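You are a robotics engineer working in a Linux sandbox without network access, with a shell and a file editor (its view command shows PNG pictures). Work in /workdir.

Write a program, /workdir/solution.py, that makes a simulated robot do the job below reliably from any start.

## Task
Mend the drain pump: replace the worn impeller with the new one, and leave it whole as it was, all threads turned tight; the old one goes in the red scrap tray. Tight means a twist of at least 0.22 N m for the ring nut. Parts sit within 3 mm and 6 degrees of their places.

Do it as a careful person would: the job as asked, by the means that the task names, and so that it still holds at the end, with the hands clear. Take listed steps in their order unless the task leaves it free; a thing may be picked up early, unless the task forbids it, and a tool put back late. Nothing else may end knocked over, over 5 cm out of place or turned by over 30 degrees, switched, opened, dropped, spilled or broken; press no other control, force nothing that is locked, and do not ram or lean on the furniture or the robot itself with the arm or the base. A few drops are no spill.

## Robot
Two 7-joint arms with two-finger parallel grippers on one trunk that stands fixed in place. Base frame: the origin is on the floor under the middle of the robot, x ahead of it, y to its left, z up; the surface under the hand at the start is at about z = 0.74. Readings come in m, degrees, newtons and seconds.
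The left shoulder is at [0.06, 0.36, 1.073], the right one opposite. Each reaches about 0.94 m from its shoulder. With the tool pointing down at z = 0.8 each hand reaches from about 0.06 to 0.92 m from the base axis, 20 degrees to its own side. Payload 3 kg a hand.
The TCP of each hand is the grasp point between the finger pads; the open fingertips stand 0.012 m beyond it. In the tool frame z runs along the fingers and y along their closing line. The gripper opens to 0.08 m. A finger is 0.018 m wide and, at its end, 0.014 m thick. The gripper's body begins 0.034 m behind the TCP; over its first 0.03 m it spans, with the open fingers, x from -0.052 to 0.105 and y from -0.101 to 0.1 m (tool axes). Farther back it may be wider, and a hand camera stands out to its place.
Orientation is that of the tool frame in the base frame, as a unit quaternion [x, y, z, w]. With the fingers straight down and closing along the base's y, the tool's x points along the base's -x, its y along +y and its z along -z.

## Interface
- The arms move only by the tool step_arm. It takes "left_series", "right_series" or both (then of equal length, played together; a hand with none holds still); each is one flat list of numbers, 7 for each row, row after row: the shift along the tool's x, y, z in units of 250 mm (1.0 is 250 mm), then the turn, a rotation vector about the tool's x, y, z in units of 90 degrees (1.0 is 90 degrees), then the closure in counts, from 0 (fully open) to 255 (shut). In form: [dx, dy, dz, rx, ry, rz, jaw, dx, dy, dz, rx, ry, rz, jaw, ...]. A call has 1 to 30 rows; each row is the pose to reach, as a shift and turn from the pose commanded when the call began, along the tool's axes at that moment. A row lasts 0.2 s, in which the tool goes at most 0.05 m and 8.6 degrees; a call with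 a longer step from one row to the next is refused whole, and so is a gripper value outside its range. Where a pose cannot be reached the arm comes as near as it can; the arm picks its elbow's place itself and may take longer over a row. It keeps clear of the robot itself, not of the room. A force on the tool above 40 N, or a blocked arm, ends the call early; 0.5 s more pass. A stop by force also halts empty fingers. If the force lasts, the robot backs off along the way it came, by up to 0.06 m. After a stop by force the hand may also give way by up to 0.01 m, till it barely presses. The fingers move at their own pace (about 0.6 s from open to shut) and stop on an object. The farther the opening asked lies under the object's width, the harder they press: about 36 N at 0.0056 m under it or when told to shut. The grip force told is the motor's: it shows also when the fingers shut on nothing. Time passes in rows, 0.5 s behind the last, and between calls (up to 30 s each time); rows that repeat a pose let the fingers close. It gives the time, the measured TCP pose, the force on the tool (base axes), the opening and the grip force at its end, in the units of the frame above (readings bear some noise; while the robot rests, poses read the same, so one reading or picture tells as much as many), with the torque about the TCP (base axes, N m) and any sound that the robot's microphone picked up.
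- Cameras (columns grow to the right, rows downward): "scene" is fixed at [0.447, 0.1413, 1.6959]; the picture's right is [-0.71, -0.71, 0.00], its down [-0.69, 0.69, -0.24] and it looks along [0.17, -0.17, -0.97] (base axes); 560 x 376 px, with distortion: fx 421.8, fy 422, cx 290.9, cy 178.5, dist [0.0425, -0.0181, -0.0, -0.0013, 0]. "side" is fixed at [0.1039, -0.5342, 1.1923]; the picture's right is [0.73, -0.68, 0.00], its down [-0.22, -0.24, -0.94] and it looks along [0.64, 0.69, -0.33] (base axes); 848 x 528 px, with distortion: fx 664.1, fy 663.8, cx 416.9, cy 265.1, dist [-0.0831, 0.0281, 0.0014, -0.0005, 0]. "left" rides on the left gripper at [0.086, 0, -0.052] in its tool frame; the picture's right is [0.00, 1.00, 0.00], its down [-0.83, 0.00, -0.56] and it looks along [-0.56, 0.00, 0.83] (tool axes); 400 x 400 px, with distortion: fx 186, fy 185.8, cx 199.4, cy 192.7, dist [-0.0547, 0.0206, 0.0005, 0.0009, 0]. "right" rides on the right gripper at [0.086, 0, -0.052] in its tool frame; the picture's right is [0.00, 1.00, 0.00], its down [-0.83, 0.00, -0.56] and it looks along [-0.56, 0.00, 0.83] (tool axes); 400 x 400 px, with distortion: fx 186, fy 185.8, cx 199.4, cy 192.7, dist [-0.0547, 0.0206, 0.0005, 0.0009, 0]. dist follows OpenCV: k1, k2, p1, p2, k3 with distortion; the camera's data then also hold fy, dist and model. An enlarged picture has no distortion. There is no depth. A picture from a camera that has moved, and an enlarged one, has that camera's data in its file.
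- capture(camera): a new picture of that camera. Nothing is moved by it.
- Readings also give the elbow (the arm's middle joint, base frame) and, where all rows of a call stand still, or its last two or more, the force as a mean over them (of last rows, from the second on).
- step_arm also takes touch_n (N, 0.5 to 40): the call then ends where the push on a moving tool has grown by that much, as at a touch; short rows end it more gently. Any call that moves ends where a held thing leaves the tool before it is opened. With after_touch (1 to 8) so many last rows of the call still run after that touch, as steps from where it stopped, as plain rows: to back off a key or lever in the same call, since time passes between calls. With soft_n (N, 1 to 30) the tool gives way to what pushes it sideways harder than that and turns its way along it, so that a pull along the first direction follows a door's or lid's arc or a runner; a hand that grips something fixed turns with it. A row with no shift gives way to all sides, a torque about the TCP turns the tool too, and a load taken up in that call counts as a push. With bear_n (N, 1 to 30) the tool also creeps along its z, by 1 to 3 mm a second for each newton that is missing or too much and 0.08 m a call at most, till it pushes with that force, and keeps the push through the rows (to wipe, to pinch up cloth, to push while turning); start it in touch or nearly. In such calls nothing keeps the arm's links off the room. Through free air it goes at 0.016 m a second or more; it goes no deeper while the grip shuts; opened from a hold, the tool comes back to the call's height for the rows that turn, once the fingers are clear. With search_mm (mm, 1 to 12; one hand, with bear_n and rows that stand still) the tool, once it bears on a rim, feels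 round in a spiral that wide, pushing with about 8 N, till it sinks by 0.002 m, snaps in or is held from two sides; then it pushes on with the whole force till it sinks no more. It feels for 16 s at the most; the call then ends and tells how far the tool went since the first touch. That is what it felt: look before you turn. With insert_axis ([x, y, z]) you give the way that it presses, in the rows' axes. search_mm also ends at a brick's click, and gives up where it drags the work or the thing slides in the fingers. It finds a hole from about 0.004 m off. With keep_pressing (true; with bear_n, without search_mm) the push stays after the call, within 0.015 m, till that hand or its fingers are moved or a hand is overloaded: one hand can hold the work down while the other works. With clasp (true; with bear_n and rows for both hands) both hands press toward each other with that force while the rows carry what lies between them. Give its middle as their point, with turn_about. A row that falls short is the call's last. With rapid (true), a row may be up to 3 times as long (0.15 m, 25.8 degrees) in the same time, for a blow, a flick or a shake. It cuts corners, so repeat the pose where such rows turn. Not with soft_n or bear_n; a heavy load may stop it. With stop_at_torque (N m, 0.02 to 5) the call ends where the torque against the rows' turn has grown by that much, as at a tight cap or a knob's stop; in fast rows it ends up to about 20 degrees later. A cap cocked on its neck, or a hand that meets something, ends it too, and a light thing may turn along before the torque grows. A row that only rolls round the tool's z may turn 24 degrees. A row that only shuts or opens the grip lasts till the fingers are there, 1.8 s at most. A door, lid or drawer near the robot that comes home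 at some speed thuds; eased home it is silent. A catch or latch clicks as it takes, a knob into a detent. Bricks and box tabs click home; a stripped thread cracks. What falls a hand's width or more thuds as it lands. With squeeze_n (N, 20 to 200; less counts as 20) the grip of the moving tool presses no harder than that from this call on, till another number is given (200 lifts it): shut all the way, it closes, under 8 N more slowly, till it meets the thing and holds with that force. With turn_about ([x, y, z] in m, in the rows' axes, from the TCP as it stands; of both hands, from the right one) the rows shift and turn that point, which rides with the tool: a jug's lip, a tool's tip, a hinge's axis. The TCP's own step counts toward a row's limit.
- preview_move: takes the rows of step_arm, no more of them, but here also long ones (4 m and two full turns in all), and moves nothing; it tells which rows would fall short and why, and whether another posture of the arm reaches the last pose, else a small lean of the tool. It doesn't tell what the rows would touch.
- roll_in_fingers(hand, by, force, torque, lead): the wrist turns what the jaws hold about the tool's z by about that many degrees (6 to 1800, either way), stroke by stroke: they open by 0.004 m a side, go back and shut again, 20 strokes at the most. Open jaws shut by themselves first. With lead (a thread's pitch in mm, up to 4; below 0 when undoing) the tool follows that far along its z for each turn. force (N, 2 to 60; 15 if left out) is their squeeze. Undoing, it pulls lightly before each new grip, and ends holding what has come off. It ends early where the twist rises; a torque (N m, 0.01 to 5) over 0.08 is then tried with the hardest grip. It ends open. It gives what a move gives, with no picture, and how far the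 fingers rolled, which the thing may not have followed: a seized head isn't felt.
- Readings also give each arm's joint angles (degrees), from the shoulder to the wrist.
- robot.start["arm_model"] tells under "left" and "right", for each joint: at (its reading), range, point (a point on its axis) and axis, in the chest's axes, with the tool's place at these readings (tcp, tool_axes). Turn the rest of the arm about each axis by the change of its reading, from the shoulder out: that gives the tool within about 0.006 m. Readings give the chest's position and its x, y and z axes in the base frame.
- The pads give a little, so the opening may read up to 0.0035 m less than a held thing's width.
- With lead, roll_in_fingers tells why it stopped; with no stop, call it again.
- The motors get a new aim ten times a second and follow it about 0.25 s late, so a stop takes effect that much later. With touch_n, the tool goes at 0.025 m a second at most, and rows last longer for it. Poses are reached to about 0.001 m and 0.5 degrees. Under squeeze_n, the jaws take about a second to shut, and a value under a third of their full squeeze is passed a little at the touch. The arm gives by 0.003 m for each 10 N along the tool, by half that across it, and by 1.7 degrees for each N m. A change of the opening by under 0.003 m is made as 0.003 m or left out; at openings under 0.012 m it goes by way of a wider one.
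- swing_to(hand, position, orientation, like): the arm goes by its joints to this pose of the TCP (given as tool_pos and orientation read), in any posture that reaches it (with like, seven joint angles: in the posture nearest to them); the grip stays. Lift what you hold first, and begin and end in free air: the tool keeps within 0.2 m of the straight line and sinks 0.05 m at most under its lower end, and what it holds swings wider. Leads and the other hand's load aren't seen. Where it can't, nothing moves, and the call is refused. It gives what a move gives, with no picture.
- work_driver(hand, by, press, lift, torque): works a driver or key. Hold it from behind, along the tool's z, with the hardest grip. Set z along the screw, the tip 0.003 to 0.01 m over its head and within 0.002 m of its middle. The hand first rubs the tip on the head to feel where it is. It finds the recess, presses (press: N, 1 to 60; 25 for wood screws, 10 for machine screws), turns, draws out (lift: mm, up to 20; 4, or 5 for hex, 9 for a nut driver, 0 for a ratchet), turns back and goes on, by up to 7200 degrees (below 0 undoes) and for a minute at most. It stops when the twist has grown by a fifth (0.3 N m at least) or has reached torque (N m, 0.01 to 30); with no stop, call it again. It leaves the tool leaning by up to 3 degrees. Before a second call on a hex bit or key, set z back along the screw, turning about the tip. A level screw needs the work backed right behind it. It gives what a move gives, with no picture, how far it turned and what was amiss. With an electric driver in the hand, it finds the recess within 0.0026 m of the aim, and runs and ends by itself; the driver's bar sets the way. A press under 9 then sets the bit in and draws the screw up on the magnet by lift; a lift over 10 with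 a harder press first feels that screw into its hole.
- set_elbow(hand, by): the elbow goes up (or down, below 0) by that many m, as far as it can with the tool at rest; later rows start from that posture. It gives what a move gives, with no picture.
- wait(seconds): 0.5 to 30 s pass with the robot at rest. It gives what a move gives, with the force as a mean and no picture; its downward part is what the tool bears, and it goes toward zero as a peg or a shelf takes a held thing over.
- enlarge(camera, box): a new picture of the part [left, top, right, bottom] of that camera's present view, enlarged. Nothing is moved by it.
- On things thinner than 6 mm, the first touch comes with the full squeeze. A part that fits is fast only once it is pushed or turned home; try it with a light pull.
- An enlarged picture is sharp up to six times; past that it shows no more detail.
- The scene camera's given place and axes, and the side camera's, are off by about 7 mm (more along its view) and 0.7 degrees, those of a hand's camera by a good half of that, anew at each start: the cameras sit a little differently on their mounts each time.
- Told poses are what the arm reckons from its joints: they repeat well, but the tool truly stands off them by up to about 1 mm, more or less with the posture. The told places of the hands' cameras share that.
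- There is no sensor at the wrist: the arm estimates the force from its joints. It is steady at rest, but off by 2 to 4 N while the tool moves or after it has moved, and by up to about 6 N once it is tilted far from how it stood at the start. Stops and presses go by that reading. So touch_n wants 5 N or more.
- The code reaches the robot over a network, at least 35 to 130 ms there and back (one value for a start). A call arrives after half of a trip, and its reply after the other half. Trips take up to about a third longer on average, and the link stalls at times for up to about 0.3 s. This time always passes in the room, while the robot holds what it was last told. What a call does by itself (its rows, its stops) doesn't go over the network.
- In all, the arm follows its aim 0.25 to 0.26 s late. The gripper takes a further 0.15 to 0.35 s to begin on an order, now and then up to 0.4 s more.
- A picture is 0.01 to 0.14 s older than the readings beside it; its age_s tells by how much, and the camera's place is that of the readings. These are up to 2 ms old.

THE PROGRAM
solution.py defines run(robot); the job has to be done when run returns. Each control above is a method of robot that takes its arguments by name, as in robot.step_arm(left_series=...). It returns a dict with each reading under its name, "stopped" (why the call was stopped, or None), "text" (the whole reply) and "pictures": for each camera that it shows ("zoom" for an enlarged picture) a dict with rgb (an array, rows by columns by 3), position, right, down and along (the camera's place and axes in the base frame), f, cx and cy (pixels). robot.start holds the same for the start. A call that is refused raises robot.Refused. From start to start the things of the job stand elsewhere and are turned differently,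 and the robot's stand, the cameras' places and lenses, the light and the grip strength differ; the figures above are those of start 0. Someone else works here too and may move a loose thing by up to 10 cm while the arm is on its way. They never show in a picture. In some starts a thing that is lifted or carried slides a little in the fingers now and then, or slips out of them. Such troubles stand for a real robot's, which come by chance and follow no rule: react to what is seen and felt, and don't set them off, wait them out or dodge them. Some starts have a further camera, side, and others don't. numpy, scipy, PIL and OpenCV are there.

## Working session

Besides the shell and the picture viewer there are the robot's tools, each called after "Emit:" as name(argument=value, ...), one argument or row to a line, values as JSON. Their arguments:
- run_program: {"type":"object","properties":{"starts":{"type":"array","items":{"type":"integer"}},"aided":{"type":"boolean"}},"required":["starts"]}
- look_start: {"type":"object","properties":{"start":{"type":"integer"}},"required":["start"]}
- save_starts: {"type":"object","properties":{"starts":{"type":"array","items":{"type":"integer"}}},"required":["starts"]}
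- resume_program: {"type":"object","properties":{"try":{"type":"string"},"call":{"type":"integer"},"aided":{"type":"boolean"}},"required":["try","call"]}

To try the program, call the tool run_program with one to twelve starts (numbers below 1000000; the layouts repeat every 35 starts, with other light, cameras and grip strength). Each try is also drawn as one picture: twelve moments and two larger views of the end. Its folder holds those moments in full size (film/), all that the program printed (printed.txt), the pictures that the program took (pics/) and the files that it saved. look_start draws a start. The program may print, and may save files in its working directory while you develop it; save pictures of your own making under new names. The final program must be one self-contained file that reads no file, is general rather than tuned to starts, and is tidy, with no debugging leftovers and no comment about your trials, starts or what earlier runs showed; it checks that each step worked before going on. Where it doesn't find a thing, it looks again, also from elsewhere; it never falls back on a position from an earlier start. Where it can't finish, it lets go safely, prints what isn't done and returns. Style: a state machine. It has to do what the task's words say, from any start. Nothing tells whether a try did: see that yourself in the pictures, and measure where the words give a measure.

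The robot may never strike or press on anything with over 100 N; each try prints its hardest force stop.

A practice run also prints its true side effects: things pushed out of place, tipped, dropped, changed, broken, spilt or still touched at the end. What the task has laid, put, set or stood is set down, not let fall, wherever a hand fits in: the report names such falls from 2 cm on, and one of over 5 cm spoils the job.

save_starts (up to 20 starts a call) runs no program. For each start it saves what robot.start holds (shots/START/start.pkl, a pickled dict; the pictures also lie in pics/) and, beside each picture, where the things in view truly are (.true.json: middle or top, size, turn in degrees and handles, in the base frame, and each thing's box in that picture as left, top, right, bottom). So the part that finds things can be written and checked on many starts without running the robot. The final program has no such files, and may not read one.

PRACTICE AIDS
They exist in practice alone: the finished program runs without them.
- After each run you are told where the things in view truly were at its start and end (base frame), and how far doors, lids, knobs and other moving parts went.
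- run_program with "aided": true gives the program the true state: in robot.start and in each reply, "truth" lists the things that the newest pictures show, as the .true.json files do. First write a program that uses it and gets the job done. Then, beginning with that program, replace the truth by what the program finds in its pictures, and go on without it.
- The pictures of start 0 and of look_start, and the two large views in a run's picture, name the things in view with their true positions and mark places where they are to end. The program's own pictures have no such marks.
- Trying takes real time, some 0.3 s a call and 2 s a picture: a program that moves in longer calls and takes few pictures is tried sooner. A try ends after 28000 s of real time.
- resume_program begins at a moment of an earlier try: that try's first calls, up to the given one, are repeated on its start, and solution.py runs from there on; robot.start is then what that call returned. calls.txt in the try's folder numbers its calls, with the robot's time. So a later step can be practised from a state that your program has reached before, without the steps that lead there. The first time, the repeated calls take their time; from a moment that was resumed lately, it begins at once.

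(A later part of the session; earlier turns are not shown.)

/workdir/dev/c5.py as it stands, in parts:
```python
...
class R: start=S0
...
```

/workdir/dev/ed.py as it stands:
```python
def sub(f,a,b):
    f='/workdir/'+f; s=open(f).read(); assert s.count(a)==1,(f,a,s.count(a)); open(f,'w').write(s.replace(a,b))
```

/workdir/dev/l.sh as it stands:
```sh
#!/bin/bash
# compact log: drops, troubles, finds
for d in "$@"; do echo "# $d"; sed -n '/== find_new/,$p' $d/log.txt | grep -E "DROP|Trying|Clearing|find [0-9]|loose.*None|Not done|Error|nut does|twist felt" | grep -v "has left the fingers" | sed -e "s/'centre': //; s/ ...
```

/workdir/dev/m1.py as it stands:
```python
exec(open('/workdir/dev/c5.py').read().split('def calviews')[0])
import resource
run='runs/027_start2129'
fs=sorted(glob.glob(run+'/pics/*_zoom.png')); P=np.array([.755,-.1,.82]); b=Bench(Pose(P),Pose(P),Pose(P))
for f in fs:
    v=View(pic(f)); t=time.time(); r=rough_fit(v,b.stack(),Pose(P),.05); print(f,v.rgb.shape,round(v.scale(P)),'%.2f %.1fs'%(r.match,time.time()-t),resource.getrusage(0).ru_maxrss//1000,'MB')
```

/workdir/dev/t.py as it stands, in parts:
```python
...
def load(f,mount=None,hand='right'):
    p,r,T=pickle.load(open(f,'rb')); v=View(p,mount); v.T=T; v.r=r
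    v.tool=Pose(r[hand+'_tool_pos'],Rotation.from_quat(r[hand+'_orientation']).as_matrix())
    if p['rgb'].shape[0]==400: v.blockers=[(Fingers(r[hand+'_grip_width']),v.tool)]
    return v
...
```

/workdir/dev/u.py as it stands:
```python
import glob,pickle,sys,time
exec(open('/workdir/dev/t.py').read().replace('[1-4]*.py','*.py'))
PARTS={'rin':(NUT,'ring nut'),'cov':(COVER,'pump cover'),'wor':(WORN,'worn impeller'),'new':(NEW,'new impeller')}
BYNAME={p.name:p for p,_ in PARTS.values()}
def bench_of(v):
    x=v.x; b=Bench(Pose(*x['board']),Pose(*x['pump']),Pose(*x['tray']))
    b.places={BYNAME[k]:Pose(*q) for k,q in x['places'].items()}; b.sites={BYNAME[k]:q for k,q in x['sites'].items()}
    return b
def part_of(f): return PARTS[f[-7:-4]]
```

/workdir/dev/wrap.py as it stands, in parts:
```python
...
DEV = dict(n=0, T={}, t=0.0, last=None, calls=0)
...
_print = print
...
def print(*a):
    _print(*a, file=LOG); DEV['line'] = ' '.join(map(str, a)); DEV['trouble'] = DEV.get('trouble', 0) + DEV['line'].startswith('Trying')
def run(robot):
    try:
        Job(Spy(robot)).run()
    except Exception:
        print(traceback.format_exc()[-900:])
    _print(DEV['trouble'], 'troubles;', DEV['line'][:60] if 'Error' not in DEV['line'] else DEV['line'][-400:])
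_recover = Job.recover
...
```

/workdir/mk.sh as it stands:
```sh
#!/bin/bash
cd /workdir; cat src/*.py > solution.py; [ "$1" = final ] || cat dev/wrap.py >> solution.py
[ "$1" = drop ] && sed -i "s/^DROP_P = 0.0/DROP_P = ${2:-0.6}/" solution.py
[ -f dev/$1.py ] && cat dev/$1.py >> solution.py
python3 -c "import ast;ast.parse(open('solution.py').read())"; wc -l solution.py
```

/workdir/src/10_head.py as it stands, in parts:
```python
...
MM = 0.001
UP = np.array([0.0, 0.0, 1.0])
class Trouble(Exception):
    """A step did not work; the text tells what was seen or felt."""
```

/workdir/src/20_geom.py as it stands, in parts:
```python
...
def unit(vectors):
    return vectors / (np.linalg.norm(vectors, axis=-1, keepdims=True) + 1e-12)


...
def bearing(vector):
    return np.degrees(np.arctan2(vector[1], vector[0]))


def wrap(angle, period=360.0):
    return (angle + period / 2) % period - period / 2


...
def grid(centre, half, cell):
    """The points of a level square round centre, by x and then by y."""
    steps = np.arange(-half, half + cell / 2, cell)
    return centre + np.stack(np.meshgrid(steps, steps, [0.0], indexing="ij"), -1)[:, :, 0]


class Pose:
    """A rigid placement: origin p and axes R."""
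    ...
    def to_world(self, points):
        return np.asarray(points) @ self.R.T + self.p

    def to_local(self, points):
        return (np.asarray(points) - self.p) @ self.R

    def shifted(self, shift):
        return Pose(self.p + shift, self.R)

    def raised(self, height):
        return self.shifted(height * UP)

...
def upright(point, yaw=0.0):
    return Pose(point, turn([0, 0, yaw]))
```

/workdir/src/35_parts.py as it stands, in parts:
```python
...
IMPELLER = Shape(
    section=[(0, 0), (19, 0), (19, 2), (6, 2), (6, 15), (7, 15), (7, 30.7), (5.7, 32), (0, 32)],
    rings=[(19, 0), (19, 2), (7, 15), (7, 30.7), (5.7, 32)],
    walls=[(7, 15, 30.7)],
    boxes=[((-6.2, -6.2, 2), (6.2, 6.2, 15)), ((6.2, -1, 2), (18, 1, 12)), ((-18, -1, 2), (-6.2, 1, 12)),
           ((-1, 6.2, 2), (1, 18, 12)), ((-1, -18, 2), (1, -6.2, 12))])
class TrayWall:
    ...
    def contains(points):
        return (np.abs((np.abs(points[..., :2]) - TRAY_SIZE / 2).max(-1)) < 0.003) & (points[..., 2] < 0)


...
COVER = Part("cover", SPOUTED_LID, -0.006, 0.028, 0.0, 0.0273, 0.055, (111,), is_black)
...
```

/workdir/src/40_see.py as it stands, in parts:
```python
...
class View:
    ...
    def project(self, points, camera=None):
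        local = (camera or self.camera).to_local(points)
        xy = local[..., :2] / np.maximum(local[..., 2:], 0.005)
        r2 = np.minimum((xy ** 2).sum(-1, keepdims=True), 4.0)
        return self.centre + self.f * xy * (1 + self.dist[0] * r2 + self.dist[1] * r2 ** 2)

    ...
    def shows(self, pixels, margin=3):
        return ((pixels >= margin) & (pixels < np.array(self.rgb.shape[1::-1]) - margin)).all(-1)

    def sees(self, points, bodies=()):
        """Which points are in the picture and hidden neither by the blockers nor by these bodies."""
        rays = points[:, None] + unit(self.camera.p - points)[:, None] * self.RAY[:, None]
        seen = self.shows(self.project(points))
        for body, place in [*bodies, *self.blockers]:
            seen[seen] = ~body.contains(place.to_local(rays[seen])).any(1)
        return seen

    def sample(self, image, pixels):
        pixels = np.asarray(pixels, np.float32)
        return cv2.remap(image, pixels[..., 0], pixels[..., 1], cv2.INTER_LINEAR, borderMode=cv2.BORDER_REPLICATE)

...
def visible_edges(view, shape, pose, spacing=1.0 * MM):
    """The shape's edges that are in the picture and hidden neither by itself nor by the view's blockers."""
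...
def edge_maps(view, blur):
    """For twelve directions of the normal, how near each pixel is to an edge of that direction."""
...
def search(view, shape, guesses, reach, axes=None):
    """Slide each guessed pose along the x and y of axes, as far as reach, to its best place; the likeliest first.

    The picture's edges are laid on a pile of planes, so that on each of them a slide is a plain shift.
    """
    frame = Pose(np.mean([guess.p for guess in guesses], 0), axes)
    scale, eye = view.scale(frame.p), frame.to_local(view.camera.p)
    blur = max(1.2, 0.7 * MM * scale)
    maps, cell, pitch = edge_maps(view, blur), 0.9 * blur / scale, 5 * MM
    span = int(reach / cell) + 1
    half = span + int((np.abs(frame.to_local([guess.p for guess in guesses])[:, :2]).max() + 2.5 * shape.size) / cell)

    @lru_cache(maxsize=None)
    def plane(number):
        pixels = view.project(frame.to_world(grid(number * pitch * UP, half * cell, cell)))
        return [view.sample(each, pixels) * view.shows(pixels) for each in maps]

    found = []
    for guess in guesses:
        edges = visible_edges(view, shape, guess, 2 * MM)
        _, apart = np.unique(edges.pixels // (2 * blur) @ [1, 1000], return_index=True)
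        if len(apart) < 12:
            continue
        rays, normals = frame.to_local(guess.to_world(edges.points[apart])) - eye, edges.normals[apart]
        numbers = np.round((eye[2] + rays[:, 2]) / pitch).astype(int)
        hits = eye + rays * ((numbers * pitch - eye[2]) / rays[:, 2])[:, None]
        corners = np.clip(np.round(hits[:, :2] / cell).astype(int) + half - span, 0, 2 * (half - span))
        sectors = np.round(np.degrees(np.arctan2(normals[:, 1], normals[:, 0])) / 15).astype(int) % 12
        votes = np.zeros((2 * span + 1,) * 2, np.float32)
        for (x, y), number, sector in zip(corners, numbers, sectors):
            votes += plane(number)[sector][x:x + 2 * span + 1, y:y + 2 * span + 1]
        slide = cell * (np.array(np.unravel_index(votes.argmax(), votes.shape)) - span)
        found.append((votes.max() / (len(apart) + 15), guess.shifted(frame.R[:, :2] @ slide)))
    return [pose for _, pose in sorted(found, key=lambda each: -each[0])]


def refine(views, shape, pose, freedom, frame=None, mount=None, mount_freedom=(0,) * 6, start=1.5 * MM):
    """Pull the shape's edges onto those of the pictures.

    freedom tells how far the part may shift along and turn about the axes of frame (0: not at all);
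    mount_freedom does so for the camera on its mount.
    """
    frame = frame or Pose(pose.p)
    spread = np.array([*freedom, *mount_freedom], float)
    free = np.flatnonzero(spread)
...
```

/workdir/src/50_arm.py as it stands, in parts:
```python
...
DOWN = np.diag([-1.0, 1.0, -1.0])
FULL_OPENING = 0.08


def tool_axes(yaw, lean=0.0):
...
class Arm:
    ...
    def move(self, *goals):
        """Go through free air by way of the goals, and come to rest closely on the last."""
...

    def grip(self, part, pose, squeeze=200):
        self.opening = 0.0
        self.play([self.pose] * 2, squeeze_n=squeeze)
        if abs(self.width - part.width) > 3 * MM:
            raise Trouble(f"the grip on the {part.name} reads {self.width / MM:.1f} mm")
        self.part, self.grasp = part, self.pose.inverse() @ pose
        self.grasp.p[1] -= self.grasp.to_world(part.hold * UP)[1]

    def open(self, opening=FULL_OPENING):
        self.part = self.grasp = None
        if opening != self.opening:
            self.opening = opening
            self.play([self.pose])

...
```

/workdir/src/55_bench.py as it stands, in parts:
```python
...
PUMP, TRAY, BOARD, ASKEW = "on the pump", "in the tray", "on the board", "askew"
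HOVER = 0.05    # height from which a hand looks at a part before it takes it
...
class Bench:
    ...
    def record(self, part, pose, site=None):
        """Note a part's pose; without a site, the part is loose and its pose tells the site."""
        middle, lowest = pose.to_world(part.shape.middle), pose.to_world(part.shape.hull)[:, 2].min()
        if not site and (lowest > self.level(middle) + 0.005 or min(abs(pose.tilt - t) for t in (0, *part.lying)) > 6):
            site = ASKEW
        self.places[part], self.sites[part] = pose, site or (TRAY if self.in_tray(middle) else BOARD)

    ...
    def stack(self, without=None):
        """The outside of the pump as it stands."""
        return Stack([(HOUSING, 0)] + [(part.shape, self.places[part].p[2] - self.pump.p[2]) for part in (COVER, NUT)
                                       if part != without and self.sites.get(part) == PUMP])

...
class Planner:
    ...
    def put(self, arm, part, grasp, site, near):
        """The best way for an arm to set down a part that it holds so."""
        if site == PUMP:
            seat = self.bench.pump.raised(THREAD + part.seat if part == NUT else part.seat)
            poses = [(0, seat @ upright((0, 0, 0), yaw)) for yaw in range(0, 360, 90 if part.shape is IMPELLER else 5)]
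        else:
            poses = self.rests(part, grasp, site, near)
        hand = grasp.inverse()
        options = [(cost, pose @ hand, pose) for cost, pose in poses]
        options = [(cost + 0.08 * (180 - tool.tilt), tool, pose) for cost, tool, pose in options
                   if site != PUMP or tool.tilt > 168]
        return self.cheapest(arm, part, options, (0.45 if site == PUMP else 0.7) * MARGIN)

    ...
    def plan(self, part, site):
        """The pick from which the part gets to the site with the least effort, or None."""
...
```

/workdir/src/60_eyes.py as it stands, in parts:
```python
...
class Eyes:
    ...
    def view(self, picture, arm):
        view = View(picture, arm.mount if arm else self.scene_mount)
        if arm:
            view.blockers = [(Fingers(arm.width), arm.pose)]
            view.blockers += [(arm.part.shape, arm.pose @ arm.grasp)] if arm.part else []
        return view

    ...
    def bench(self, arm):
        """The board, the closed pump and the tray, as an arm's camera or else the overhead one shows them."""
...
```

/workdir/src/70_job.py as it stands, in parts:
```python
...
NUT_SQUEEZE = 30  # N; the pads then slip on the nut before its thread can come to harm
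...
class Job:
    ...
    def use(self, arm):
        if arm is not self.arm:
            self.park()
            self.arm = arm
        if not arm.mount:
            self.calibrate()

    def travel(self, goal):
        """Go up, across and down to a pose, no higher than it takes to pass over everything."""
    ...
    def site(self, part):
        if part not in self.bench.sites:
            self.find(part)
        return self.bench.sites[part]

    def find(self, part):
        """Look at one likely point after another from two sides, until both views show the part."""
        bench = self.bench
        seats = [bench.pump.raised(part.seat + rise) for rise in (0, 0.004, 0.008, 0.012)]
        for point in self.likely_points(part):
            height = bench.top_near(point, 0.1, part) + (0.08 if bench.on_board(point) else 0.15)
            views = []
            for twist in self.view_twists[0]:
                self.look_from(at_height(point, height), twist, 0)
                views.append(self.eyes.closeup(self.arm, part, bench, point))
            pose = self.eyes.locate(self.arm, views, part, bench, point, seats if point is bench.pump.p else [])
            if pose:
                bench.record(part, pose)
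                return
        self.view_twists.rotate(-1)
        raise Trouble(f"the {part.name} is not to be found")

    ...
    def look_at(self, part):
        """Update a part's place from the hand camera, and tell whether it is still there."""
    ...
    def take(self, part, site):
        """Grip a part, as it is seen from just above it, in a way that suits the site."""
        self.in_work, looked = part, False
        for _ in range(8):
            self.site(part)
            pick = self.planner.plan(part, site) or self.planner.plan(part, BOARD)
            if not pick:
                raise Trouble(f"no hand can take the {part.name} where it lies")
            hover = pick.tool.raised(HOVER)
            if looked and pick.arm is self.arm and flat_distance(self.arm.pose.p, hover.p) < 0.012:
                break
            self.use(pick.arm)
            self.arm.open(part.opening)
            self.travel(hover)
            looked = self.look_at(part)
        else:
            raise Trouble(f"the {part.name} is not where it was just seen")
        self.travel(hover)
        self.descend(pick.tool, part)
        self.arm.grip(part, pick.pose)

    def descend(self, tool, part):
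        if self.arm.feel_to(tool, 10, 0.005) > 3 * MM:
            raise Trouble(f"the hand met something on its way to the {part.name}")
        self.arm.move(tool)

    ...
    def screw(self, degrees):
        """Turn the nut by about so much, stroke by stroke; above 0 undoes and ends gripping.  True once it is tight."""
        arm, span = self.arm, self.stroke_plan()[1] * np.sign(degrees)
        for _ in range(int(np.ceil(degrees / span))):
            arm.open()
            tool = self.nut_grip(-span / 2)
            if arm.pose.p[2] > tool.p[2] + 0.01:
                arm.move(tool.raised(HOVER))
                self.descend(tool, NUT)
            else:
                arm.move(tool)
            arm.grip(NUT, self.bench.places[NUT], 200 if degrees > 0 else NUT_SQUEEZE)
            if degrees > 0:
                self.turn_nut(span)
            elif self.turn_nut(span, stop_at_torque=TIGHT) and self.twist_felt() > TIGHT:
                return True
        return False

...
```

```bash
cd /workdir && cat > /tmp/e.py <<'E'
exec(open('/workdir/dev/ed.py').read())
s=open('/workdir/src/40_see.py').read()
a=s.index("    frame = Pose(np.mean([guess.p for guess in guesses], 0), axes)"); b=s.index("def refine(")
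s=s[:a]+'''    frame = Pose(np.mean([guess.p for guess in guesses], 0), axes)
    scale, eye = view.scale(frame.p), frame.to_local(view.camera.p)
    blur = max(1.2, 0.7 * MM * scale)
    maps, cell, pitch = edge_maps(view, blur), 0.9 * blur / scale, 5 * MM
    span, limit = int(reach / cell) + 1, 0.03 + 2.5 * shape.size
    marks = []  # for each edge point: its guess, its plane, its cell on that plane and its direction
    for number, guess in enumerate(guesses):
        edges = visible_edges(view, shape, guess, 2 * MM)
        _, apart = np.unique(edges.pixels // (2 * blur) @ [1, 1000], return_index=True)
        rays, normals = frame.to_local(guess.to_world(edges.points[apart])) - eye, edges.normals[apart]
        planes = np.round((eye[2] + rays[:, 2]) / pitch)
        hits = eye + rays * ((planes * pitch - eye[2]) / rays[:, 2])[:, None]
        cells = np.round(hits[:, :2].clip(-limit, limit) / cell)
        sectors = np.round(np.degrees(np.arctan2(normals[:, 1], normals[:, 0])) / 15) % 12
        marks.append(np.column_stack([np.full(len(apart), number), planes, cells, sectors]).astype(int))
    counts, marks = np.array([len(each) for each in marks]), np.concatenate(marks)

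    side = 2 * span + 1
    votes = np.zeros((len(guesses), side, side), np.float32)
    for plane in np.unique(marks[:, 1]):
        on_it = marks[marks[:, 1] == plane]
        half = np.abs(on_it[:, 2:4]).max()
        pixels = view.project(frame.to_world(grid(plane * pitch * UP, (half + span) * cell, cell))).astype(np.float32)
        shown = view.shows(pixels)
        laid = [view.sample(each, pixels) * shown for each in maps]
        for number, _, x, y, sector in (on_it + [0, 0, half, half, 0]).tolist():
            votes[number] += laid[sector][x:x + side, y:y + side]

    slides = cell * (np.stack(np.unravel_index(votes.reshape(len(votes), -1).argmax(1), (side, side)), 1) - span)
    order = np.argsort(-votes.max((1, 2)) / (counts + 15))
    return [guesses[k].shifted(frame.R[:, :2] @ slides[k]) for k in order if counts[k] >= 12]


'''+s[b:]
open('/workdir/src/40_see.py','w').write(s)
sub('src/40_see.py','''        rays = points[:, None] + unit(self.camera.p - points)[:, None] * self.RAY[:, None]
        seen = self.shows(self.project(points))
        for body, place in [*bodies, *self.blockers]:
            seen[seen] = ~body.contains(place.to_local(rays[seen])).any(1)
        return seen
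''','''        seen = self.shows(self.project(points))
        for body, place in [*bodies, *self.blockers]:
            eye = place.to_local(self.camera.p)
            for batch in np.array_split(np.flatnonzero(seen), 1 + len(points) // 3000):
                starts = place.to_local(points[batch])[:, None]
                seen[batch] = ~body.contains(starts + unit(eye - starts) * self.RAY[:, None]).any(1)
        return seen
''')
sub('dev/wrap.py',"    _print(DEV['trouble'], 'troubles;',","    import resource\n    _print(resource.getrusage(0).ru_maxrss // 1000, 'MB cpu %.0f' % time.process_time(), DEV['trouble'], 'troubles;',")
E
python3 /tmp/e.py; export OMP_NUM_THREADS=1; python3 dev/m1.py;  time python3 dev/g1.py loose src '02*' 2>&1 | tail -20; time python3 dev/g1.py held src '02*' 2>&1 | tail -20; cat dev/f3.py
```

```text
runs/027_start2129/pics/007_zoom.png (375, 560, 3) 2208 0.59 1.3s 144 MB
runs/027_start2129/pics/011_zoom.png (400, 400, 3) 2345 0.64 1.0s 144 MB
70 good 69 [1.14 0.08 0.44] [2.17 2.06 0.9 ] far 1
026_start74/z011_held_rin.pkl off 0 tilt 39 0.9 6
65 good 64 [1.06 0.53 0.65] [2.7  3.73 0.94] far 0
exec(open('/workdir/dev/u.py').read())
def case(r,ns):
    fs=[glob.glob('runs/%s/z%03d_*'%(r,n))[0] for n in ns]; vs=[z(f) for f in fs]; part,name=part_of(fs[0]); b=bench_of(vs[0]); x=vs[0].x
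    for v in vs: v.blockers+=[(b.stack(without=part),b.pump),(TrayWall,b.tray)]
    e=Eyes(None); e.wood={0:x['wood']}; t=vs[0].T[name]
    g=upright(np.array(t['centre'])-part.shape.middle,t['yaw']); f=refine(vs,part.shape,g,ANYHOW)
    pts=f.pose.to_world(part.shape.core); v=vs[0]; T=v.sample(v.tones,v.project(pts)[None])[0][v.sees(pts)]-x['wood']
    print(r,'match %.2f'%f.match,'admits',b.admits(part,f.pose),'colour %.2f'%e.colour_share(0,vs,part,f.pose),np.percentile(T,[25,50,75],axis=0).round(2).tolist(),x['wood'])
    t0=time.time(); p=e.locate(0,vs,part,b,x['point'],[Pose(*h) for h in x['hints']]); print('   locate',p and (p.to_world(part.shape.middle)-t['centre'])*1e3,round(time.time()-t0))
case('026_start1062',(15,16)); case('026_start72',(24,)); case('026_start77',(28,))
real	0m16.674s
user	0m30.368s
sys	0m1.112s

real	0m22.044s
user	0m41.063s
sys	0m1.039s
```

```bash
cd /workdir && export OMP_NUM_THREADS=1; echo "import resource; print(resource.getrusage(0).ru_maxrss//1000,'MB')" >> dev/f3.py; python3 dev/f3.py; time python3 dev/g1.py find src '02[3-7]*' 2>&1 | tail -20
```

```text
026_start1062 match 0.58 admits True colour 0.68 [[-2.27, 0.1, 0.1], [-1.72, 0.21, 0.13], [-0.53, 0.36, 0.27]] [4.7646 0.4048 0.0804]
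   locate [-0.7456 -0.658  -1.0672] 44
026_start72 match 0.61 admits True colour 0.70 [[-0.96, -0.25, -0.14], [-0.79, -0.1, -0.07], [-0.6, -0.03, -0.03]] [4.7321 0.249  0.011 ]
   locate [-0.3408 -0.8192 -0.5928] 0
026_start77 match 0.49 admits True colour 0.86 [[-2.22, 0.13, 0.18], [-1.79, 0.37, 0.24], [-1.54, 0.55, 0.44]] [4.6548 0.3127 0.052 ]
   locate [-1.2755 -0.2531 -0.1182] 0
211 MB
59 good 52 [1.21 0.13 5.41] [ 3.02  2.82 44.77] far 7
real	4m10.101s
user	8m10.338s
sys	0m1.392s
```

```bash
cd /workdir && ./mk.sh
```

```text
1656 solution.py
```

Emit:
run_program(
  starts=[2129,2103,2116,2117,2118,2119,2120,2121],
  aided=true,
)

```text
start 2129: the program ran to its end; ended at 538 s after 313 calls; force stops 0; side effects: none; picture: runs/028_start2129/film.png
truly, at the start (base frame, m): new impeller middle [0.847, -0.092, 0.77], turned -48.0 degrees; pump cover middle [0.755, -0.1, 0.834], turned -90.0 degrees; ring nut middle [0.755, -0.1, 0.819], turned -90.0 degrees; worn impeller middle [0.755, -0.1, 0.816], turned -90.0 degrees; pump scrap top [0.775, 0.115, 0.758], turned -90.0 degrees; drain pump body middle [0.755, -0.093, 0.787], turned -90.0 degrees; drain pump board middle [0.755, -0.1, 0.751], turned -90.0 degrees; red scrap tray middle [0.775, 0.115, 0.769], turned -90.0 degrees
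truly, at the end (base frame, m): new impeller middle [0.755, -0.1, 0.816], turned -91.0 degrees; pump cover middle [0.755, -0.099, 0.834], turned -94.0 degrees; ring nut middle [0.755, -0.1, 0.819], turned 157.0 degrees; worn impeller middle [0.756, 0.117, 0.774], turned 166.0 degrees; pump scrap top [0.775, 0.115, 0.758], turned -90.0 degrees
truly, parts that move: orange gun tape guide turns from 0 (shut) to 38 (open) degrees: -0.2 at the start, -0.2 to -0.2 on the way, -0.2 at the end; orange gun hub turns from 0 (shut) to 360 (open) degrees: -0 at the start, -0 to -0 on the way, -0 at the end; first clear tape length turns from 0 (shut) to 140 (open) degrees: -0 at the start, -0 to -0 on the way, -0 at the end; second clear tape length turns from 0 (shut) to 140 (open) degrees: 0 at the start, 0 to 0 on the way, 0 at the end
163 MB cpu 46 0 troubles; The pump has its new impeller and is closed tight; the worn

start 2103: the program ran to its end; ended at 477 s after 281 calls; force stops 0; side effects: none; picture: runs/028_start2103/film.png
truly, at the start (base frame, m): new impeller middle [0.734, -0.3, 0.77], turned -56.0 degrees; pump cover middle [0.755, -0.15, 0.834], turned -90.0 degrees; ring nut middle [0.755, -0.15, 0.819], turned -90.0 degrees; worn impeller middle [0.755, -0.15, 0.816], turned -90.0 degrees; pump scrap top [0.775, 0.065, 0.758], turned -90.0 degrees; red scrap tray middle [0.775, 0.065, 0.769], turned -90.0 degrees; drain pump body middle [0.755, -0.143, 0.787], turned -90.0 degrees
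truly, at the end (base frame, m): new impeller middle [0.754, -0.15, 0.816], turned -1.0 degrees; pump cover middle [0.754, -0.15, 0.834], turned -100.0 degrees; ring nut middle [0.755, -0.15, 0.819], turned 164.0 degrees; worn impeller middle [0.774, 0.066, 0.774], turned -90.0 degrees; pump scrap top [0.775, 0.065, 0.758], turned -90.0 degrees
truly, parts that move: orange gun brake knob turns from 0 (shut) to 180 (open) degrees: 0 at the start, 0 to 0 on the way, 0 at the end; orange gun tape guide turns from 0 (shut) to 38 (open) degrees: -0.2 at the start, -0.2 to -0.2 on the way, -0.2 at the end; orange gun hub turns from 0 (shut) to 360 (open) degrees: -0 at the start, -0 to -0 on the way, -0 at the end; first clear tape length turns from 0 (shut) to 140 (open) degrees: -0 at the start, -0 to -0 on the way, -0 at the end; second clear tape length turns from 0 (shut) to 140 (open) degrees: 0 at the start, 0 to 0 on the way, 0 at the end; third clear tape length turns from 0 (shut) to 140 (open) degrees: 0 at the start, 0 to 0 on the way, 0 at the end
162 MB cpu 32 0 troubles; The pump has its new impeller and is closed tight; the worn

start 2116: the program ran to its end; ended at 535 s after 297 calls; force stops 0; side effects: none; picture: runs/028_start2116/film.png
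truly, at the start (base frame, m): new impeller middle [0.695, -0.151, 0.77], turned -161.0 degrees; pump cover middle [0.705, 0.05, 0.834], turned -90.0 degrees; ring nut middle [0.705, 0.05, 0.819], turned -90.0 degrees; worn impeller middle [0.705, 0.05, 0.816], turned -90.0 degrees; pump scrap top [0.725, 0.265, 0.758], turned -90.0 degrees; red scrap tray middle [0.725, 0.265, 0.769], turned -90.0 degrees; drain pump body middle [0.705, 0.057, 0.787], turned -90.0 degrees; drain pump board middle [0.705, 0.05, 0.751], turned -90.0 degrees
truly, at the end (base frame, m): new impeller middle [0.705, 0.05, 0.816], turned 180.0 degrees; pump cover middle [0.705, 0.05, 0.834], turned -111.0 degrees; ring nut middle [0.705, 0.05, 0.819], turned 150.0 degrees; worn impeller middle [0.727, 0.264, 0.774], turned -76.0 degrees; pump scrap top [0.725, 0.265, 0.758], turned -90.0 degrees
truly, parts that move: orange gun brake knob turns from 0 (shut) to 180 (open) degrees: 0 at the start, 0 to 0 on the way, 0 at the end; orange gun hub turns from 0 (shut) to 360 (open) degrees: -0 at the start, -0 to -0 on the way, -0 at the end; orange gun tape guide turns from 0 (shut) to 38 (open) degrees: -0.2 at the start, -0.2 to -0.2 on the way, -0.2 at the end; orange gun roller turns from 0 (shut) to 360 (open) degrees: -0 at the start, -0 to -0 on the way, -0 at the end; orange gun wiper turns from -20 (shut) to 50 (open) degrees: 0 at the start, 0 to 0 on the way, 0 at the end
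164 MB cpu 33 0 troubles; The pump has its new impeller and is closed tight; the worn

start 2117: the program ran to its end; ended at 736 s after 369 calls; force stops 0; side effects: none; picture: runs/028_start2117/film.png
truly, at the start (base frame, m): new impeller middle [0.749, -0.258, 0.77], turned 0.0 degrees; pump cover middle [0.755, -0.05, 0.834], turned -90.0 degrees; ring nut middle [0.755, -0.05, 0.819], turned -90.0 degrees; worn impeller middle [0.755, -0.05, 0.816], turned -90.0 degrees; pump scrap top [0.775, 0.165, 0.758], turned -90.0 degrees; drain pump body middle [0.755, -0.043, 0.787], turned -90.0 degrees; red scrap tray middle [0.775, 0.165, 0.769], turned -90.0 degrees; drain pump board middle [0.755, -0.05, 0.751], turned -90.0 degrees
truly, at the end (base frame, m): new impeller middle [0.755, -0.05, 0.816], turned -2.0 degrees; pump cover middle [0.755, -0.051, 0.834], turned -98.0 degrees; ring nut middle [0.755, -0.05, 0.819], turned 176.0 degrees; worn impeller middle [0.763, 0.17, 0.774], turned -104.0 degrees; pump scrap top [0.775, 0.165, 0.758], turned -90.0 degrees
truly, parts that move: orange gun tape guide turns from 0 (shut) to 38 (open) degrees: -0.2 at the start, -0.2 to -0.2 on the way, -0.2 at the end; orange gun roller turns from 0 (shut) to 360 (open) degrees: -0 at the start, -0 to -0 on the way, -0 at the end; first clear tape length turns from 0 (shut) to 140 (open) degrees: -0 at the start, -0 to -0 on the way, -0 at the end; second clear tape length turns from 0 (shut) to 140 (open) degrees: 0 at the start, 0 to 0 on the way, 0 at the end; third clear tape length turns from 0 (shut) to 140 (open) degrees: 0 at the start, 0 to 0 on the way, 0 at the end
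166 MB cpu 122 1 troubles; The pump has its new impeller and is closed tight; the worn

start 2118: the program ran to its end; ended at 497 s after 287 calls; force stops 0; side effects: none; picture: runs/028_start2118/film.png
truly, at the start (base frame, m): new impeller middle [0.749, -0.232, 0.77], turned 178.0 degrees; pump cover middle [0.755, -0.1, 0.834], turned -90.0 degrees; ring nut middle [0.755, -0.1, 0.819], turned -90.0 degrees; worn impeller middle [0.755, -0.1, 0.816], turned -90.0 degrees; pump scrap top [0.775, 0.115, 0.758], turned -90.0 degrees; red scrap tray middle [0.775, 0.115, 0.769], turned -90.0 degrees
truly, at the end (base frame, m): new impeller middle [0.754, -0.101, 0.816], turned 179.0 degrees; pump cover middle [0.754, -0.101, 0.834], turned -101.0 degrees; ring nut middle [0.755, -0.1, 0.819], turned 163.0 degrees; worn impeller middle [0.765, 0.118, 0.774], turned -104.0 degrees; pump scrap top [0.775, 0.115, 0.758], turned -90.0 degrees
truly, parts that move: orange gun tape guide turns from 0 (shut) to 38 (open) degrees: -0.2 at the start, -0.2 to -0.2 on the way, -0.2 at the end; orange gun brake knob turns from 0 (shut) to 180 (open) degrees: 0 at the start, 0 to 0 on the way, 0 at the end; first clear tape length turns from 0 (shut) to 140 (open) degrees: -0 at the start, -0 to -0 on the way, -0 at the end; orange gun hub turns from 0 (shut) to 360 (open) degrees: -0 at the start, -0 to -0 on the way, -0 at the end; orange gun roller turns from 0 (shut) to 360 (open) degrees: -0 at the start, -0 to -0 on the way, -0 at the end
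163 MB cpu 37 0 troubles; The pump has its new impeller and is closed tight; the worn

start 2119: the program ran to its end; ended at 464 s after 278 calls; force stops 0; side effects: none; picture: runs/028_start2119/film.png
truly, at the start (base frame, m): new impeller middle [0.793, -0.124, 0.77], turned -21.0 degrees; pump cover middle [0.705, -0.1, 0.834], turned -90.0 degrees; ring nut middle [0.705, -0.1, 0.819], turned -90.0 degrees; worn impeller middle [0.705, -0.1, 0.816], turned -90.0 degrees; pump scrap top [0.725, 0.115, 0.758], turned -90.0 degrees; drain pump body middle [0.705, -0.093, 0.787], turned -90.0 degrees; drain pump board middle [0.705, -0.1, 0.751], turned -90.0 degrees; red scrap tray middle [0.725, 0.115, 0.769], turned -90.0 degrees
truly, at the end (base frame, m): new impeller middle [0.705, -0.1, 0.816], turned -1.0 degrees; pump cover middle [0.705, -0.1, 0.834], turned -102.0 degrees; ring nut middle [0.705, -0.1, 0.819], turned 168.0 degrees; worn impeller middle [0.725, 0.115, 0.774], turned -76.0 degrees; pump scrap top [0.725, 0.115, 0.758], turned -90.0 degrees
truly, parts that move: orange gun tape guide turns from 0 (shut) to 38 (open) degrees: -0.2 at the start, -0.2 to -0.2 on the way, -0.2 at the end; clear tape end turns from 0 (shut) to 140 (open) degrees: 0 at the start, 0 to 0 on the way, 0 at the end
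163 MB cpu 30 0 troubles; The pump has its new impeller and is closed tight; the worn

start 2120: the program ran to its end; ended at 580 s after 322 calls; force stops 1, the hardest at 40 N; side effects: none; picture: runs/028_start2120/film.png
truly, at the start (base frame, m): new impeller middle [0.704, -0.302, 0.77], turned 61.0 degrees; pump cover middle [0.705, -0.1, 0.834], turned -90.0 degrees; ring nut middle [0.705, -0.1, 0.819], turned -90.0 degrees; worn impeller middle [0.705, -0.1, 0.816], turned -90.0 degrees; pump scrap top [0.725, 0.115, 0.758], turned -90.0 degrees; red scrap tray middle [0.725, 0.115, 0.769], turned -90.0 degrees; drain pump body middle [0.705, -0.093, 0.787], turned -90.0 degrees
truly, at the end (base frame, m): new impeller middle [0.705, -0.1, 0.816], turned 90.0 degrees; pump cover middle [0.705, -0.1, 0.834], turned -102.0 degrees; ring nut middle [0.705, -0.1, 0.819], turned 148.0 degrees; worn impeller middle [0.724, 0.114, 0.774], turned -151.0 degrees; pump scrap top [0.725, 0.115, 0.758], turned -90.0 degrees
truly, parts that move: first clear tape length turns from 0 (shut) to 140 (open) degrees: -0 at the start, -0 to -0 on the way, -0 at the end; second clear tape length turns from 0 (shut) to 140 (open) degrees: 0 at the start, 0 to 0 on the way, 0 at the end; third clear tape length turns from 0 (shut) to 140 (open) degrees: 0 at the start, 0 to 0 on the way, 0 at the end; orange gun brake knob turns from 0 (shut) to 180 (open) degrees: 0 at the start, 0 to 0 on the way, 0 at the end; orange gun hub turns from 0 (shut) to 360 (open) degrees: -0 at the start, -0 to -0 on the way, -0 at the end; orange gun tape guide turns from 0 (shut) to 38 (open) degrees: -0.2 at the start, -0.2 to -0.2 on the way, -0.2 at the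 end; orange gun roller turns from 0 (shut) to 360 (open) degrees: -0 at the start, -0 to -0 on the way, -0 at the end; orange gun wiper turns from -20 (shut) to 50 (open) degrees: 0 at the start, 0 to 0 on the way, 0 at the end
166 MB cpu 58 1 troubles; The pump has its new impeller and is closed tight; the worn

start 2121: the program ran to its end; ended at 544 s after 305 calls; force stops 0; side effects: none; picture: runs/028_start2121/film.png
truly, at the start (base frame, m): new impeller middle [0.786, -0.059, 0.77], turned 28.0 degrees; pump cover middle [0.705, -0.05, 0.834], turned -90.0 degrees; ring nut middle [0.705, -0.05, 0.819], turned -90.0 degrees; worn impeller middle [0.705, -0.05, 0.816], turned -90.0 degrees; pump scrap top [0.725, 0.165, 0.758], turned -90.0 degrees; red scrap tray middle [0.725, 0.165, 0.769], turned -90.0 degrees; drain pump body middle [0.705, -0.043, 0.787], turned -90.0 degrees; drain pump board middle [0.705, -0.05, 0.751], turned -90.0 degrees
truly, at the end (base frame, m): new impeller middle [0.705, -0.05, 0.816], turned 90.0 degrees; pump cover middle [0.705, -0.05, 0.834], turned -92.0 degrees; ring nut middle [0.705, -0.05, 0.819], turned 158.0 degrees; worn impeller middle [0.711, 0.168, 0.774], turned -150.0 degrees; pump scrap top [0.725, 0.165, 0.758], turned -90.0 degrees
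truly, parts that move: orange gun tape guide turns from 0 (shut) to 38 (open) degrees: -0.2 at the start, -0.2 to -0.2 on the way, -0.2 at the end; orange gun brake knob turns from 0 (shut) to 180 (open) degrees: 0 at the start, 0 to 0 on the way, 0 at the end; orange gun hub turns from 0 (shut) to 360 (open) degrees: -0 at the start, -0 to -0 on the way, -0 at the end; orange gun roller turns from 0 (shut) to 360 (open) degrees: -0 at the start, -0 to -0 on the way, -0 at the end; clear tape end turns from 0 (shut) to 140 (open) degrees: 0 at the start, 0 to 0 on the way, 0 at the end; eighth clear tape length turns from 0 (shut) to 140 (open) degrees: 0 at the start, 0 to 0 on the way, 0 at the end; first clear tape length turns from 0 (shut) to 140 (open) degrees: -0 at the start, -0 to -0 on the way, -0 at the end
162 MB cpu 36 0 troubles; The pump has its new impeller and is closed tight; the worn
```

```bash
cd /workdir && dev/l.sh runs/028_start2117 runs/028_start2120; grep -B12 -A6 "Trying" runs/028_start2120/log.txt | cut -c1-220; cat > dev/y1.py <<'E'
import glob,pickle,sys
for r in sorted(glob.glob('runs/028*')):
    out=[];last=None
    for f in sorted(glob.glob(r+'/z*.pkl')):
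        t=pickle.load(open(f,'rb'))['T'].get('pump cover')
        if t and round(t['yaw'])!=last: last=round(t['yaw']); out.append('%s:%d'%(f.split('/')[-1][5:-4],last))
    print(r[9:],' '.join(out))
E
python3 dev/y1.py
```

```text
# runs/028_start2117
Trying to put the worn impeller in the tray: the worn impeller is not where it was just seen.
190 412.1 find 21 worn impeller at [754.9 -50.3 818.9] err [-0.4 -0.2 0.6] tilt 0.4/0 0.51 0.56 
312 618.3 twist felt 0.01 at twist 4 -62.0
335 668.2 twist felt 0.00 at twist 17 -111.0
354 713.1 twist felt 0.62 at twist -17 176.0
363 726.3 twist felt 0.74 at twist 69 176.0
# runs/028_start2120
Trying to put the worn impeller in the tray: the right arm stopped in row 2 (right hand): the force on the tool passed its limit at 40 N (the readings
164 314.1 find 18 worn impeller at [705.7 -99.2 819.5] err [ 0.5 0.8 -0.4] tilt 0.1/0 0.46 0.52 
308 558.3 twist felt 0.54 at twist 5 148.0
317 570.5 twist felt 0.67 at twist 68 148.0
121 251.7 loose 11 ring nut at [ 723.7 -220.7  761.5] err [ 0.4  0.  -0.3] yaw -0/151 tilt 0.0/0 0.61 
121 251.7 == undo_nut -> lift_cover
125 255.8 pump 12 [705.6 -99.4 819.5] cover rise -0.1 err [ 0.6  0.7 -0.5] yaw 0/-90 tilt 0.4/0 m 0.56 0.64 0.64 0.64
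128 260.8 feel left 0.7 F [-0.5, 2.4, 2.9]
131 263.8 grip right cover w 27.4 F 34 [706.  -99.2 841. ] twist 74 tilt 0
135 267.9 held 13 cover change [-0.6 -0.1 -0.1] [-0.2 -0.2 -0.3] err [-0.1  0.8 -1.2] yaw 0/-90 tilt 0.3/1 m 0.46 0.50 0.34 0.50
138 273.2 feel left 1.4 F [-0.3, 0.2, 4.8]
142 276.2 loose 14 cover at [618.6  -0.4 773.3] err [ 0.3  0.4 -0.8] yaw 0/-91 tilt 0.0/0 0.57 
142 276.2 == lift_cover -> scrap_worn
146 283.7 pump 15 [705.7 -99.2 819.5] worn impeller rise 0.5 err [0.5 0.8 0. ] yaw -0/-90 tilt 0.3/0 m 0.54 0.56 0.56 0.56
149 292.6 feel left 0.5 F [0.5, 1.5, 3.2]
152 295.4    stop {'squeeze_n': 200} stopped in row 2 (right hand): the force on the tool passed its limit at 40 N (the readings are from after the []
Trying to put the worn impeller in the tray: the right arm stopped in row 2 (right hand): the force on the tool passed its limit at 40 N (the readings are from after the stop); the commanded pose is now the measured one.
157 302.8 tray [ 4.1 -2.5] 0
157 302.8 seeds 16 [[721.0, -135.0], [716.0, -85.0], [696.0, 57.0], [778.0, 80.0], [778.0, 150.0]] true {'centre': [0.705, -0.1, 0.816], 'tilt': 0}
164 314.1 find 18 worn impeller at [705.7 -99.2 819.5] err [ 0.5  0.8 -0.4] yaw 1/-90 tilt 0.1/0 0.46 0.52 
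168 322.6 loose 19 worn impeller at [705.5 -99.2 815.6] err [0.7 0.2 0.6] yaw 1/-90 tilt 0.3/0 0.55 
171 329.6 feel left 0.7 F [0.8, 1.7, 1.6]
174 332.6 grip right worn impeller w 12.9 F 34 [706.  -99.9 836.1] twist 78 tilt 0
start2103 seeds_new:-90 held_cov:-104 held_cov:-99 pump_rin:-100
start2116 seeds_new:-90 held_cov:-105 loose_cov:-104 held_cov:-110 pump_cov:-109 pump_rin:-111
start2117 seeds_new:-90 held_rin:-89 held_cov:-104 held_cov:-94 pump_cov:-95 pump_rin:-96 pump_rin:-98
start2118 seeds_new:-90 held_cov:-105 held_cov:-99 pump_rin:-100 pump_rin:-101
start2119 seeds_new:-90 held_cov:-105 held_cov:-100 pump_rin:-101 pump_rin:-102
start2120 seeds_new:-90 loose_cov:-91 held_cov:-101 pump_rin:-102
start2121 seeds_new:-90 held_cov:-105 held_cov:-90 pump_cov:-89 pump_rin:-90 pump_rin:-92
start2129 seeds_new:-90 held_rin:-89 held_cov:-104 loose_cov:-103 held_cov:-93 pump_rin:-94
```

```bash
cd /workdir && grep -B22 -A8 "Trying" runs/028_start2117/log.txt | cut -c1-200; sed -n 146,158p runs/028_start2120/calls.txt | cut -c1-250; grep -l "passed its limit" runs/*/log.txt; grep -h "passed its limit" runs/*/log.txt | grep stop\ \{ | cut -c1-120
```

```text
 86 175.9 lifted False m 0.57 0.26
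 90 180.9 held 6 ring nut change [-0.7  0.6 -0.3] [-0.  -1.7 -0. ] err [-0.5  0.1 -0.8] yaw 165/-175 tilt 1.9/0 m 0.56 0.62 0.60 0.61
 93 186.8    stop {'touch_n': 6} stopped in row 14 (right hand): the force on the tool changed by as much as was asked; the commanded pose now  []
 93 186.8 feel left 2.5 F [0.8, -1.5, 1.6]
 97 189.9 loose 7 ring nut at [ 663.9 -152.4  761.4] err [-0.  -0.3 -0.5] yaw -0/-175 tilt 0.0/0 0.64 
 97 189.9 == undo_nut -> lift_cover
101 194.6 pump 8 [754.5 -49.9 818.9] cover rise 0.2 err [-0.3  0.1 -0.8] yaw 0/-89 tilt 0.3/0 m 0.64 0.69 0.69 0.69
104 199.6 feel left 0.7 F [0.6, -0.7, 0.1]
107 202.8 grip right cover w 27.5 F 37 [754.8 -49.8 841.5] twist 84 tilt 0
111 206.9 held 9 cover change [-0.3  0.6 -0.5] [-0.1 -0.1  0.1] err [-0.8 -0.4 -0.6] yaw -15/-104 tilt 0.3/0 m 0.53 0.56 0.56 0.33
114 212.9 feel left 2.0 F [-0.2, -0.7, 5.5]
118 215.9 loose 10 cover at [ 768.9 -172.6  773.5] err [ 0.3  0.6 -1.1] yaw 0/-104 tilt 0.0/0 0.62 
118 215.9 == lift_cover -> scrap_worn
138 253.9 calib left [754.3 -49.5 821.6] [-0.  -1.8  0.5] [-0.  -0.1  0.2] 0.53
142 263.6 pump 11 [755.4 -50.5 818.9] worn impeller rise 1.1 err [ 0.4 -0.4  0. ] yaw 1/-90 tilt 0.3/0 m 0.53 0.53 0.54 0.54
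148 283.7 pump 12 [755.4 -50.3 818.9] worn impeller rise 1.2 err [ 0.2 -0.3  0.1] yaw 0/-90 tilt 0.3/0 m 0.59 0.54 0.54 0.54
153 303.2 pump 13 [755.7 -50.5 818.9] worn impeller rise 1.3 err [ 0.7 -0.4  0.2] yaw 1/-90 tilt 0.3/0 m 0.57 0.51 0.51 0.51
158 321.1 pump 14 [754.9 -50.4 818.9] worn impeller rise 1.2 err [-0.2 -0.4  0.2] yaw -0/-90 tilt 0.4/0 m 0.59 0.54 0.54 0.54
163 341.4 pump 15 [755.6 -50.5 818.9] worn impeller rise 1.3 err [ 0.6 -0.4  0.2] yaw 0/-90 tilt 0.3/0 m 0.57 0.52 0.52 0.52
168 358.7 pump 16 [755.  -50.  818.9] worn impeller rise 1.2 err [-0.2  0.   0.1] yaw -0/-90 tilt 0.5/0 m 0.58 0.55 0.56 0.56
173 376.6 pump 17 [755.5 -50.6 818.9] worn impeller rise 1.4 err [ 0.4 -0.5  0.3] yaw 0/-90 tilt 0.5/0 m 0.56 0.51 0.51 0.51
178 394.2 pump 18 [754.9 -50.3 818.9] worn impeller rise 1.1 err [-0.3 -0.3  0. ] yaw -0/-90 tilt 0.5/0 m 0.56 0.55 0.55 0.55
Trying to put the worn impeller in the tray: the worn impeller is not where it was just seen.
183 402.4 tray [ 2.7 -1.5] 0
183 402.4 seeds 19 [[771.0, -75.0], [766.0, -23.0], [811.0, 225.0], [739.0, 107.0], [829.0, 135.0]] true {'centre': [0.755, -0.05, 0.816], 'tilt': 0}
190 412.1 find 21 worn impeller at [754.9 -50.3 818.9] err [-0.4 -0.2  0.6] yaw -0/-90 tilt 0.4/0 0.51 0.56 
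195 430.8 loose 22 worn impeller at [754.6 -50.2 816.6] err [ 0.3 -0.2  0.1] yaw 1/-90 tilt 0.5/0 0.53 
201 451.1 loose 23 worn impeller at [755.3 -50.2 816.1] err [-0.6 -0.2  0.6] yaw -0/-90 tilt 0.6/0 0.56 
204 463.9 feel left 0.7 F [0.3, 0.2, 2.0]
207 466.9 grip right worn impeller w 12.6 F 37 [754.4 -50.3 836.6] twist 0 tilt 0
211 471.1 tray [0.9 2. ] 6
146 283.8 s enlarge
147 289.0 s step_arm
148 289.8 s step_arm
149 292.6 s step_arm
150 293.4 s step_arm
151 294.2 s step_arm
152 295.4 s step_arm
153 296.6 s step_arm
154 298.4 s step_arm
155 302.0 s step_arm
156 302.8 s step_arm
157 302.9 s capture
158 304.4 s step_arm
runs/014_start27/log.txt
runs/026_start1009/log.txt
runs/028_start2120/log.txt
312 577.5    stop {} stopped in row 8 (left hand): the force on the tool passed its limit at 40 N (the readings are from
 31  49.9    stop {} stopped in row 14 (right hand): the force on the tool passed its limit at 40 N (the readings are fr
 39  65.7    stop {} stopped in row 14 (right hand): the force on the tool passed its limit at 40 N (the readings are fr
 47  81.1    stop {} stopped in row 13 (right hand): the force on the tool passed its limit at 40 N (the readings are fr
 55  96.9    stop {} stopped in row 14 (right hand): the force on the tool passed its limit at 40 N (the readings are fr
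 63 112.6    stop {} stopped in row 13 (right hand): the force on the tool passed its limit at 40 N (the readings are fr
 71 128.6    stop {} stopped in row 14 (right hand): the force on the tool passed its limit at 40 N (the readings are fr
152 295.4    stop {'squeeze_n': 200} stopped in row 2 (right hand): the force on the tool passed its limit at 40 N (the 
```

```bash
cd /workdir && cat > /tmp/e.py <<'E'
exec(open('/workdir/dev/ed.py').read())
s=open('/workdir/src/70_job.py').read()
a=s.index("        self.in_work, looked = part, False"); b=s.index("    def descend(")
s=s[:a]+'''        self.in_work = part
        for _ in range(8):
            self.site(part)
            pick = self.planner.plan(part, site) or self.planner.plan(part, BOARD)
            if not pick:
                raise Trouble(f"no hand can take the {part.name} where it lies")
            self.use(pick.arm)
            self.arm.open(part.opening)
            self.travel(pick.tool.raised(HOVER))
            if self.look_at(part):
                seen = self.bench.places[part]
                shift = seen.to_world(part.hold * UP) - pick.pose.to_world(part.hold * UP)
                if np.linalg.norm(shift) < 3 * MM and np.linalg.norm(seen.R[:, 2] - pick.pose.R[:, 2]) < 0.04:
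                    break
        else:
            raise Trouble(f"the {part.name} is not where it was just seen")
        self.arm.move(pick.tool.shifted(shift).raised(HOVER))
        self.descend(pick.tool.shifted(shift), part)
        self.arm.grip(part, seen)

'''+s[b:]
open('/workdir/src/70_job.py','w').write(s)
sub('src/70_job.py','''        if pose:
            bench.record(part, pose)
        return pose is not None
''','''        if pose and part.shape is not IMPELLER:  # no picture tells a round part's turn, so it keeps the known one
            pose = pose @ upright((0, 0, 0), bearing(known.R[:, 0] @ pose.R))
        if pose:
            bench.record(part, pose)
        return pose is not None
''')
sub('src/55_bench.py','''            poses = [(0, seat @ upright((0, 0, 0), yaw)) for yaw in range(0, 360, 90 if part.shape is IMPELLER else 5)]
''','''            poses = [(0.01 * abs(yaw) * (part == COVER), seat @ upright((0, 0, 0), yaw))
                     for yaw in range(-180, 180, 90 if part.shape is IMPELLER else 5)]
''')
sub('src/50_arm.py','def grip(self, part, pose, squeeze=200):','def grip(self, part, pose, squeeze=FULL_SQUEEZE):')
sub('src/50_arm.py','FULL_OPENING = 0.08\n','FULL_OPENING = 0.08\nFULL_SQUEEZE = 100  # N; more than the jaws have, but under any such limit they shut gently\n')
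sub('src/70_job.py','200 if degrees > 0 else NUT_SQUEEZE','FULL_SQUEEZE if degrees > 0 else NUT_SQUEEZE')
E
python3 /tmp/e.py; ./mk.sh; grep -h "grip " runs/028*/log.txt | awk '{print $5,$6,$7,$8,$9,$10}' | head -30 | tr '\n' ';'
```

```text
1661 solution.py
ring nut w 57.8 F 40;cover w 27.4 F 40 [;worn impeller w 12.9 F 39;new impeller w 12.9 F 40;cover w 27.4 F 40 [;ring nut w 57.8 F 40;ring nut w 57.8 F 30;cover w 27.4 F 30 [703.4;worn impeller w 12.5 F 31;new impeller w 12.5 F 30;cover w 27.4 F 30 [614.1;ring nut w 58.1 F 30;ring nut w 58.2 F 37;cover w 27.5 F 37 [754.8;worn impeller w 12.6 F 37;new impeller w 12.6 F 37;cover w 27.5 F 37 [;ring nut w 58.0 F 37;ring nut w 58.1 F 24;cover w 27.4 F 24 [755.1;worn impeller w 12.7 F 24;new impeller w 12.7 F 24;cover w 27.4 F 24 [;ring nut w 58.1 F 24;ring nut w 58.0 F 34;cover w 27.2 F 34 [704.1;worn impeller w 12.3 F 34;new impeller w 12.7 F 34;cover w 27.4 F 34 [;ring nut w 58.1 F 34;
```

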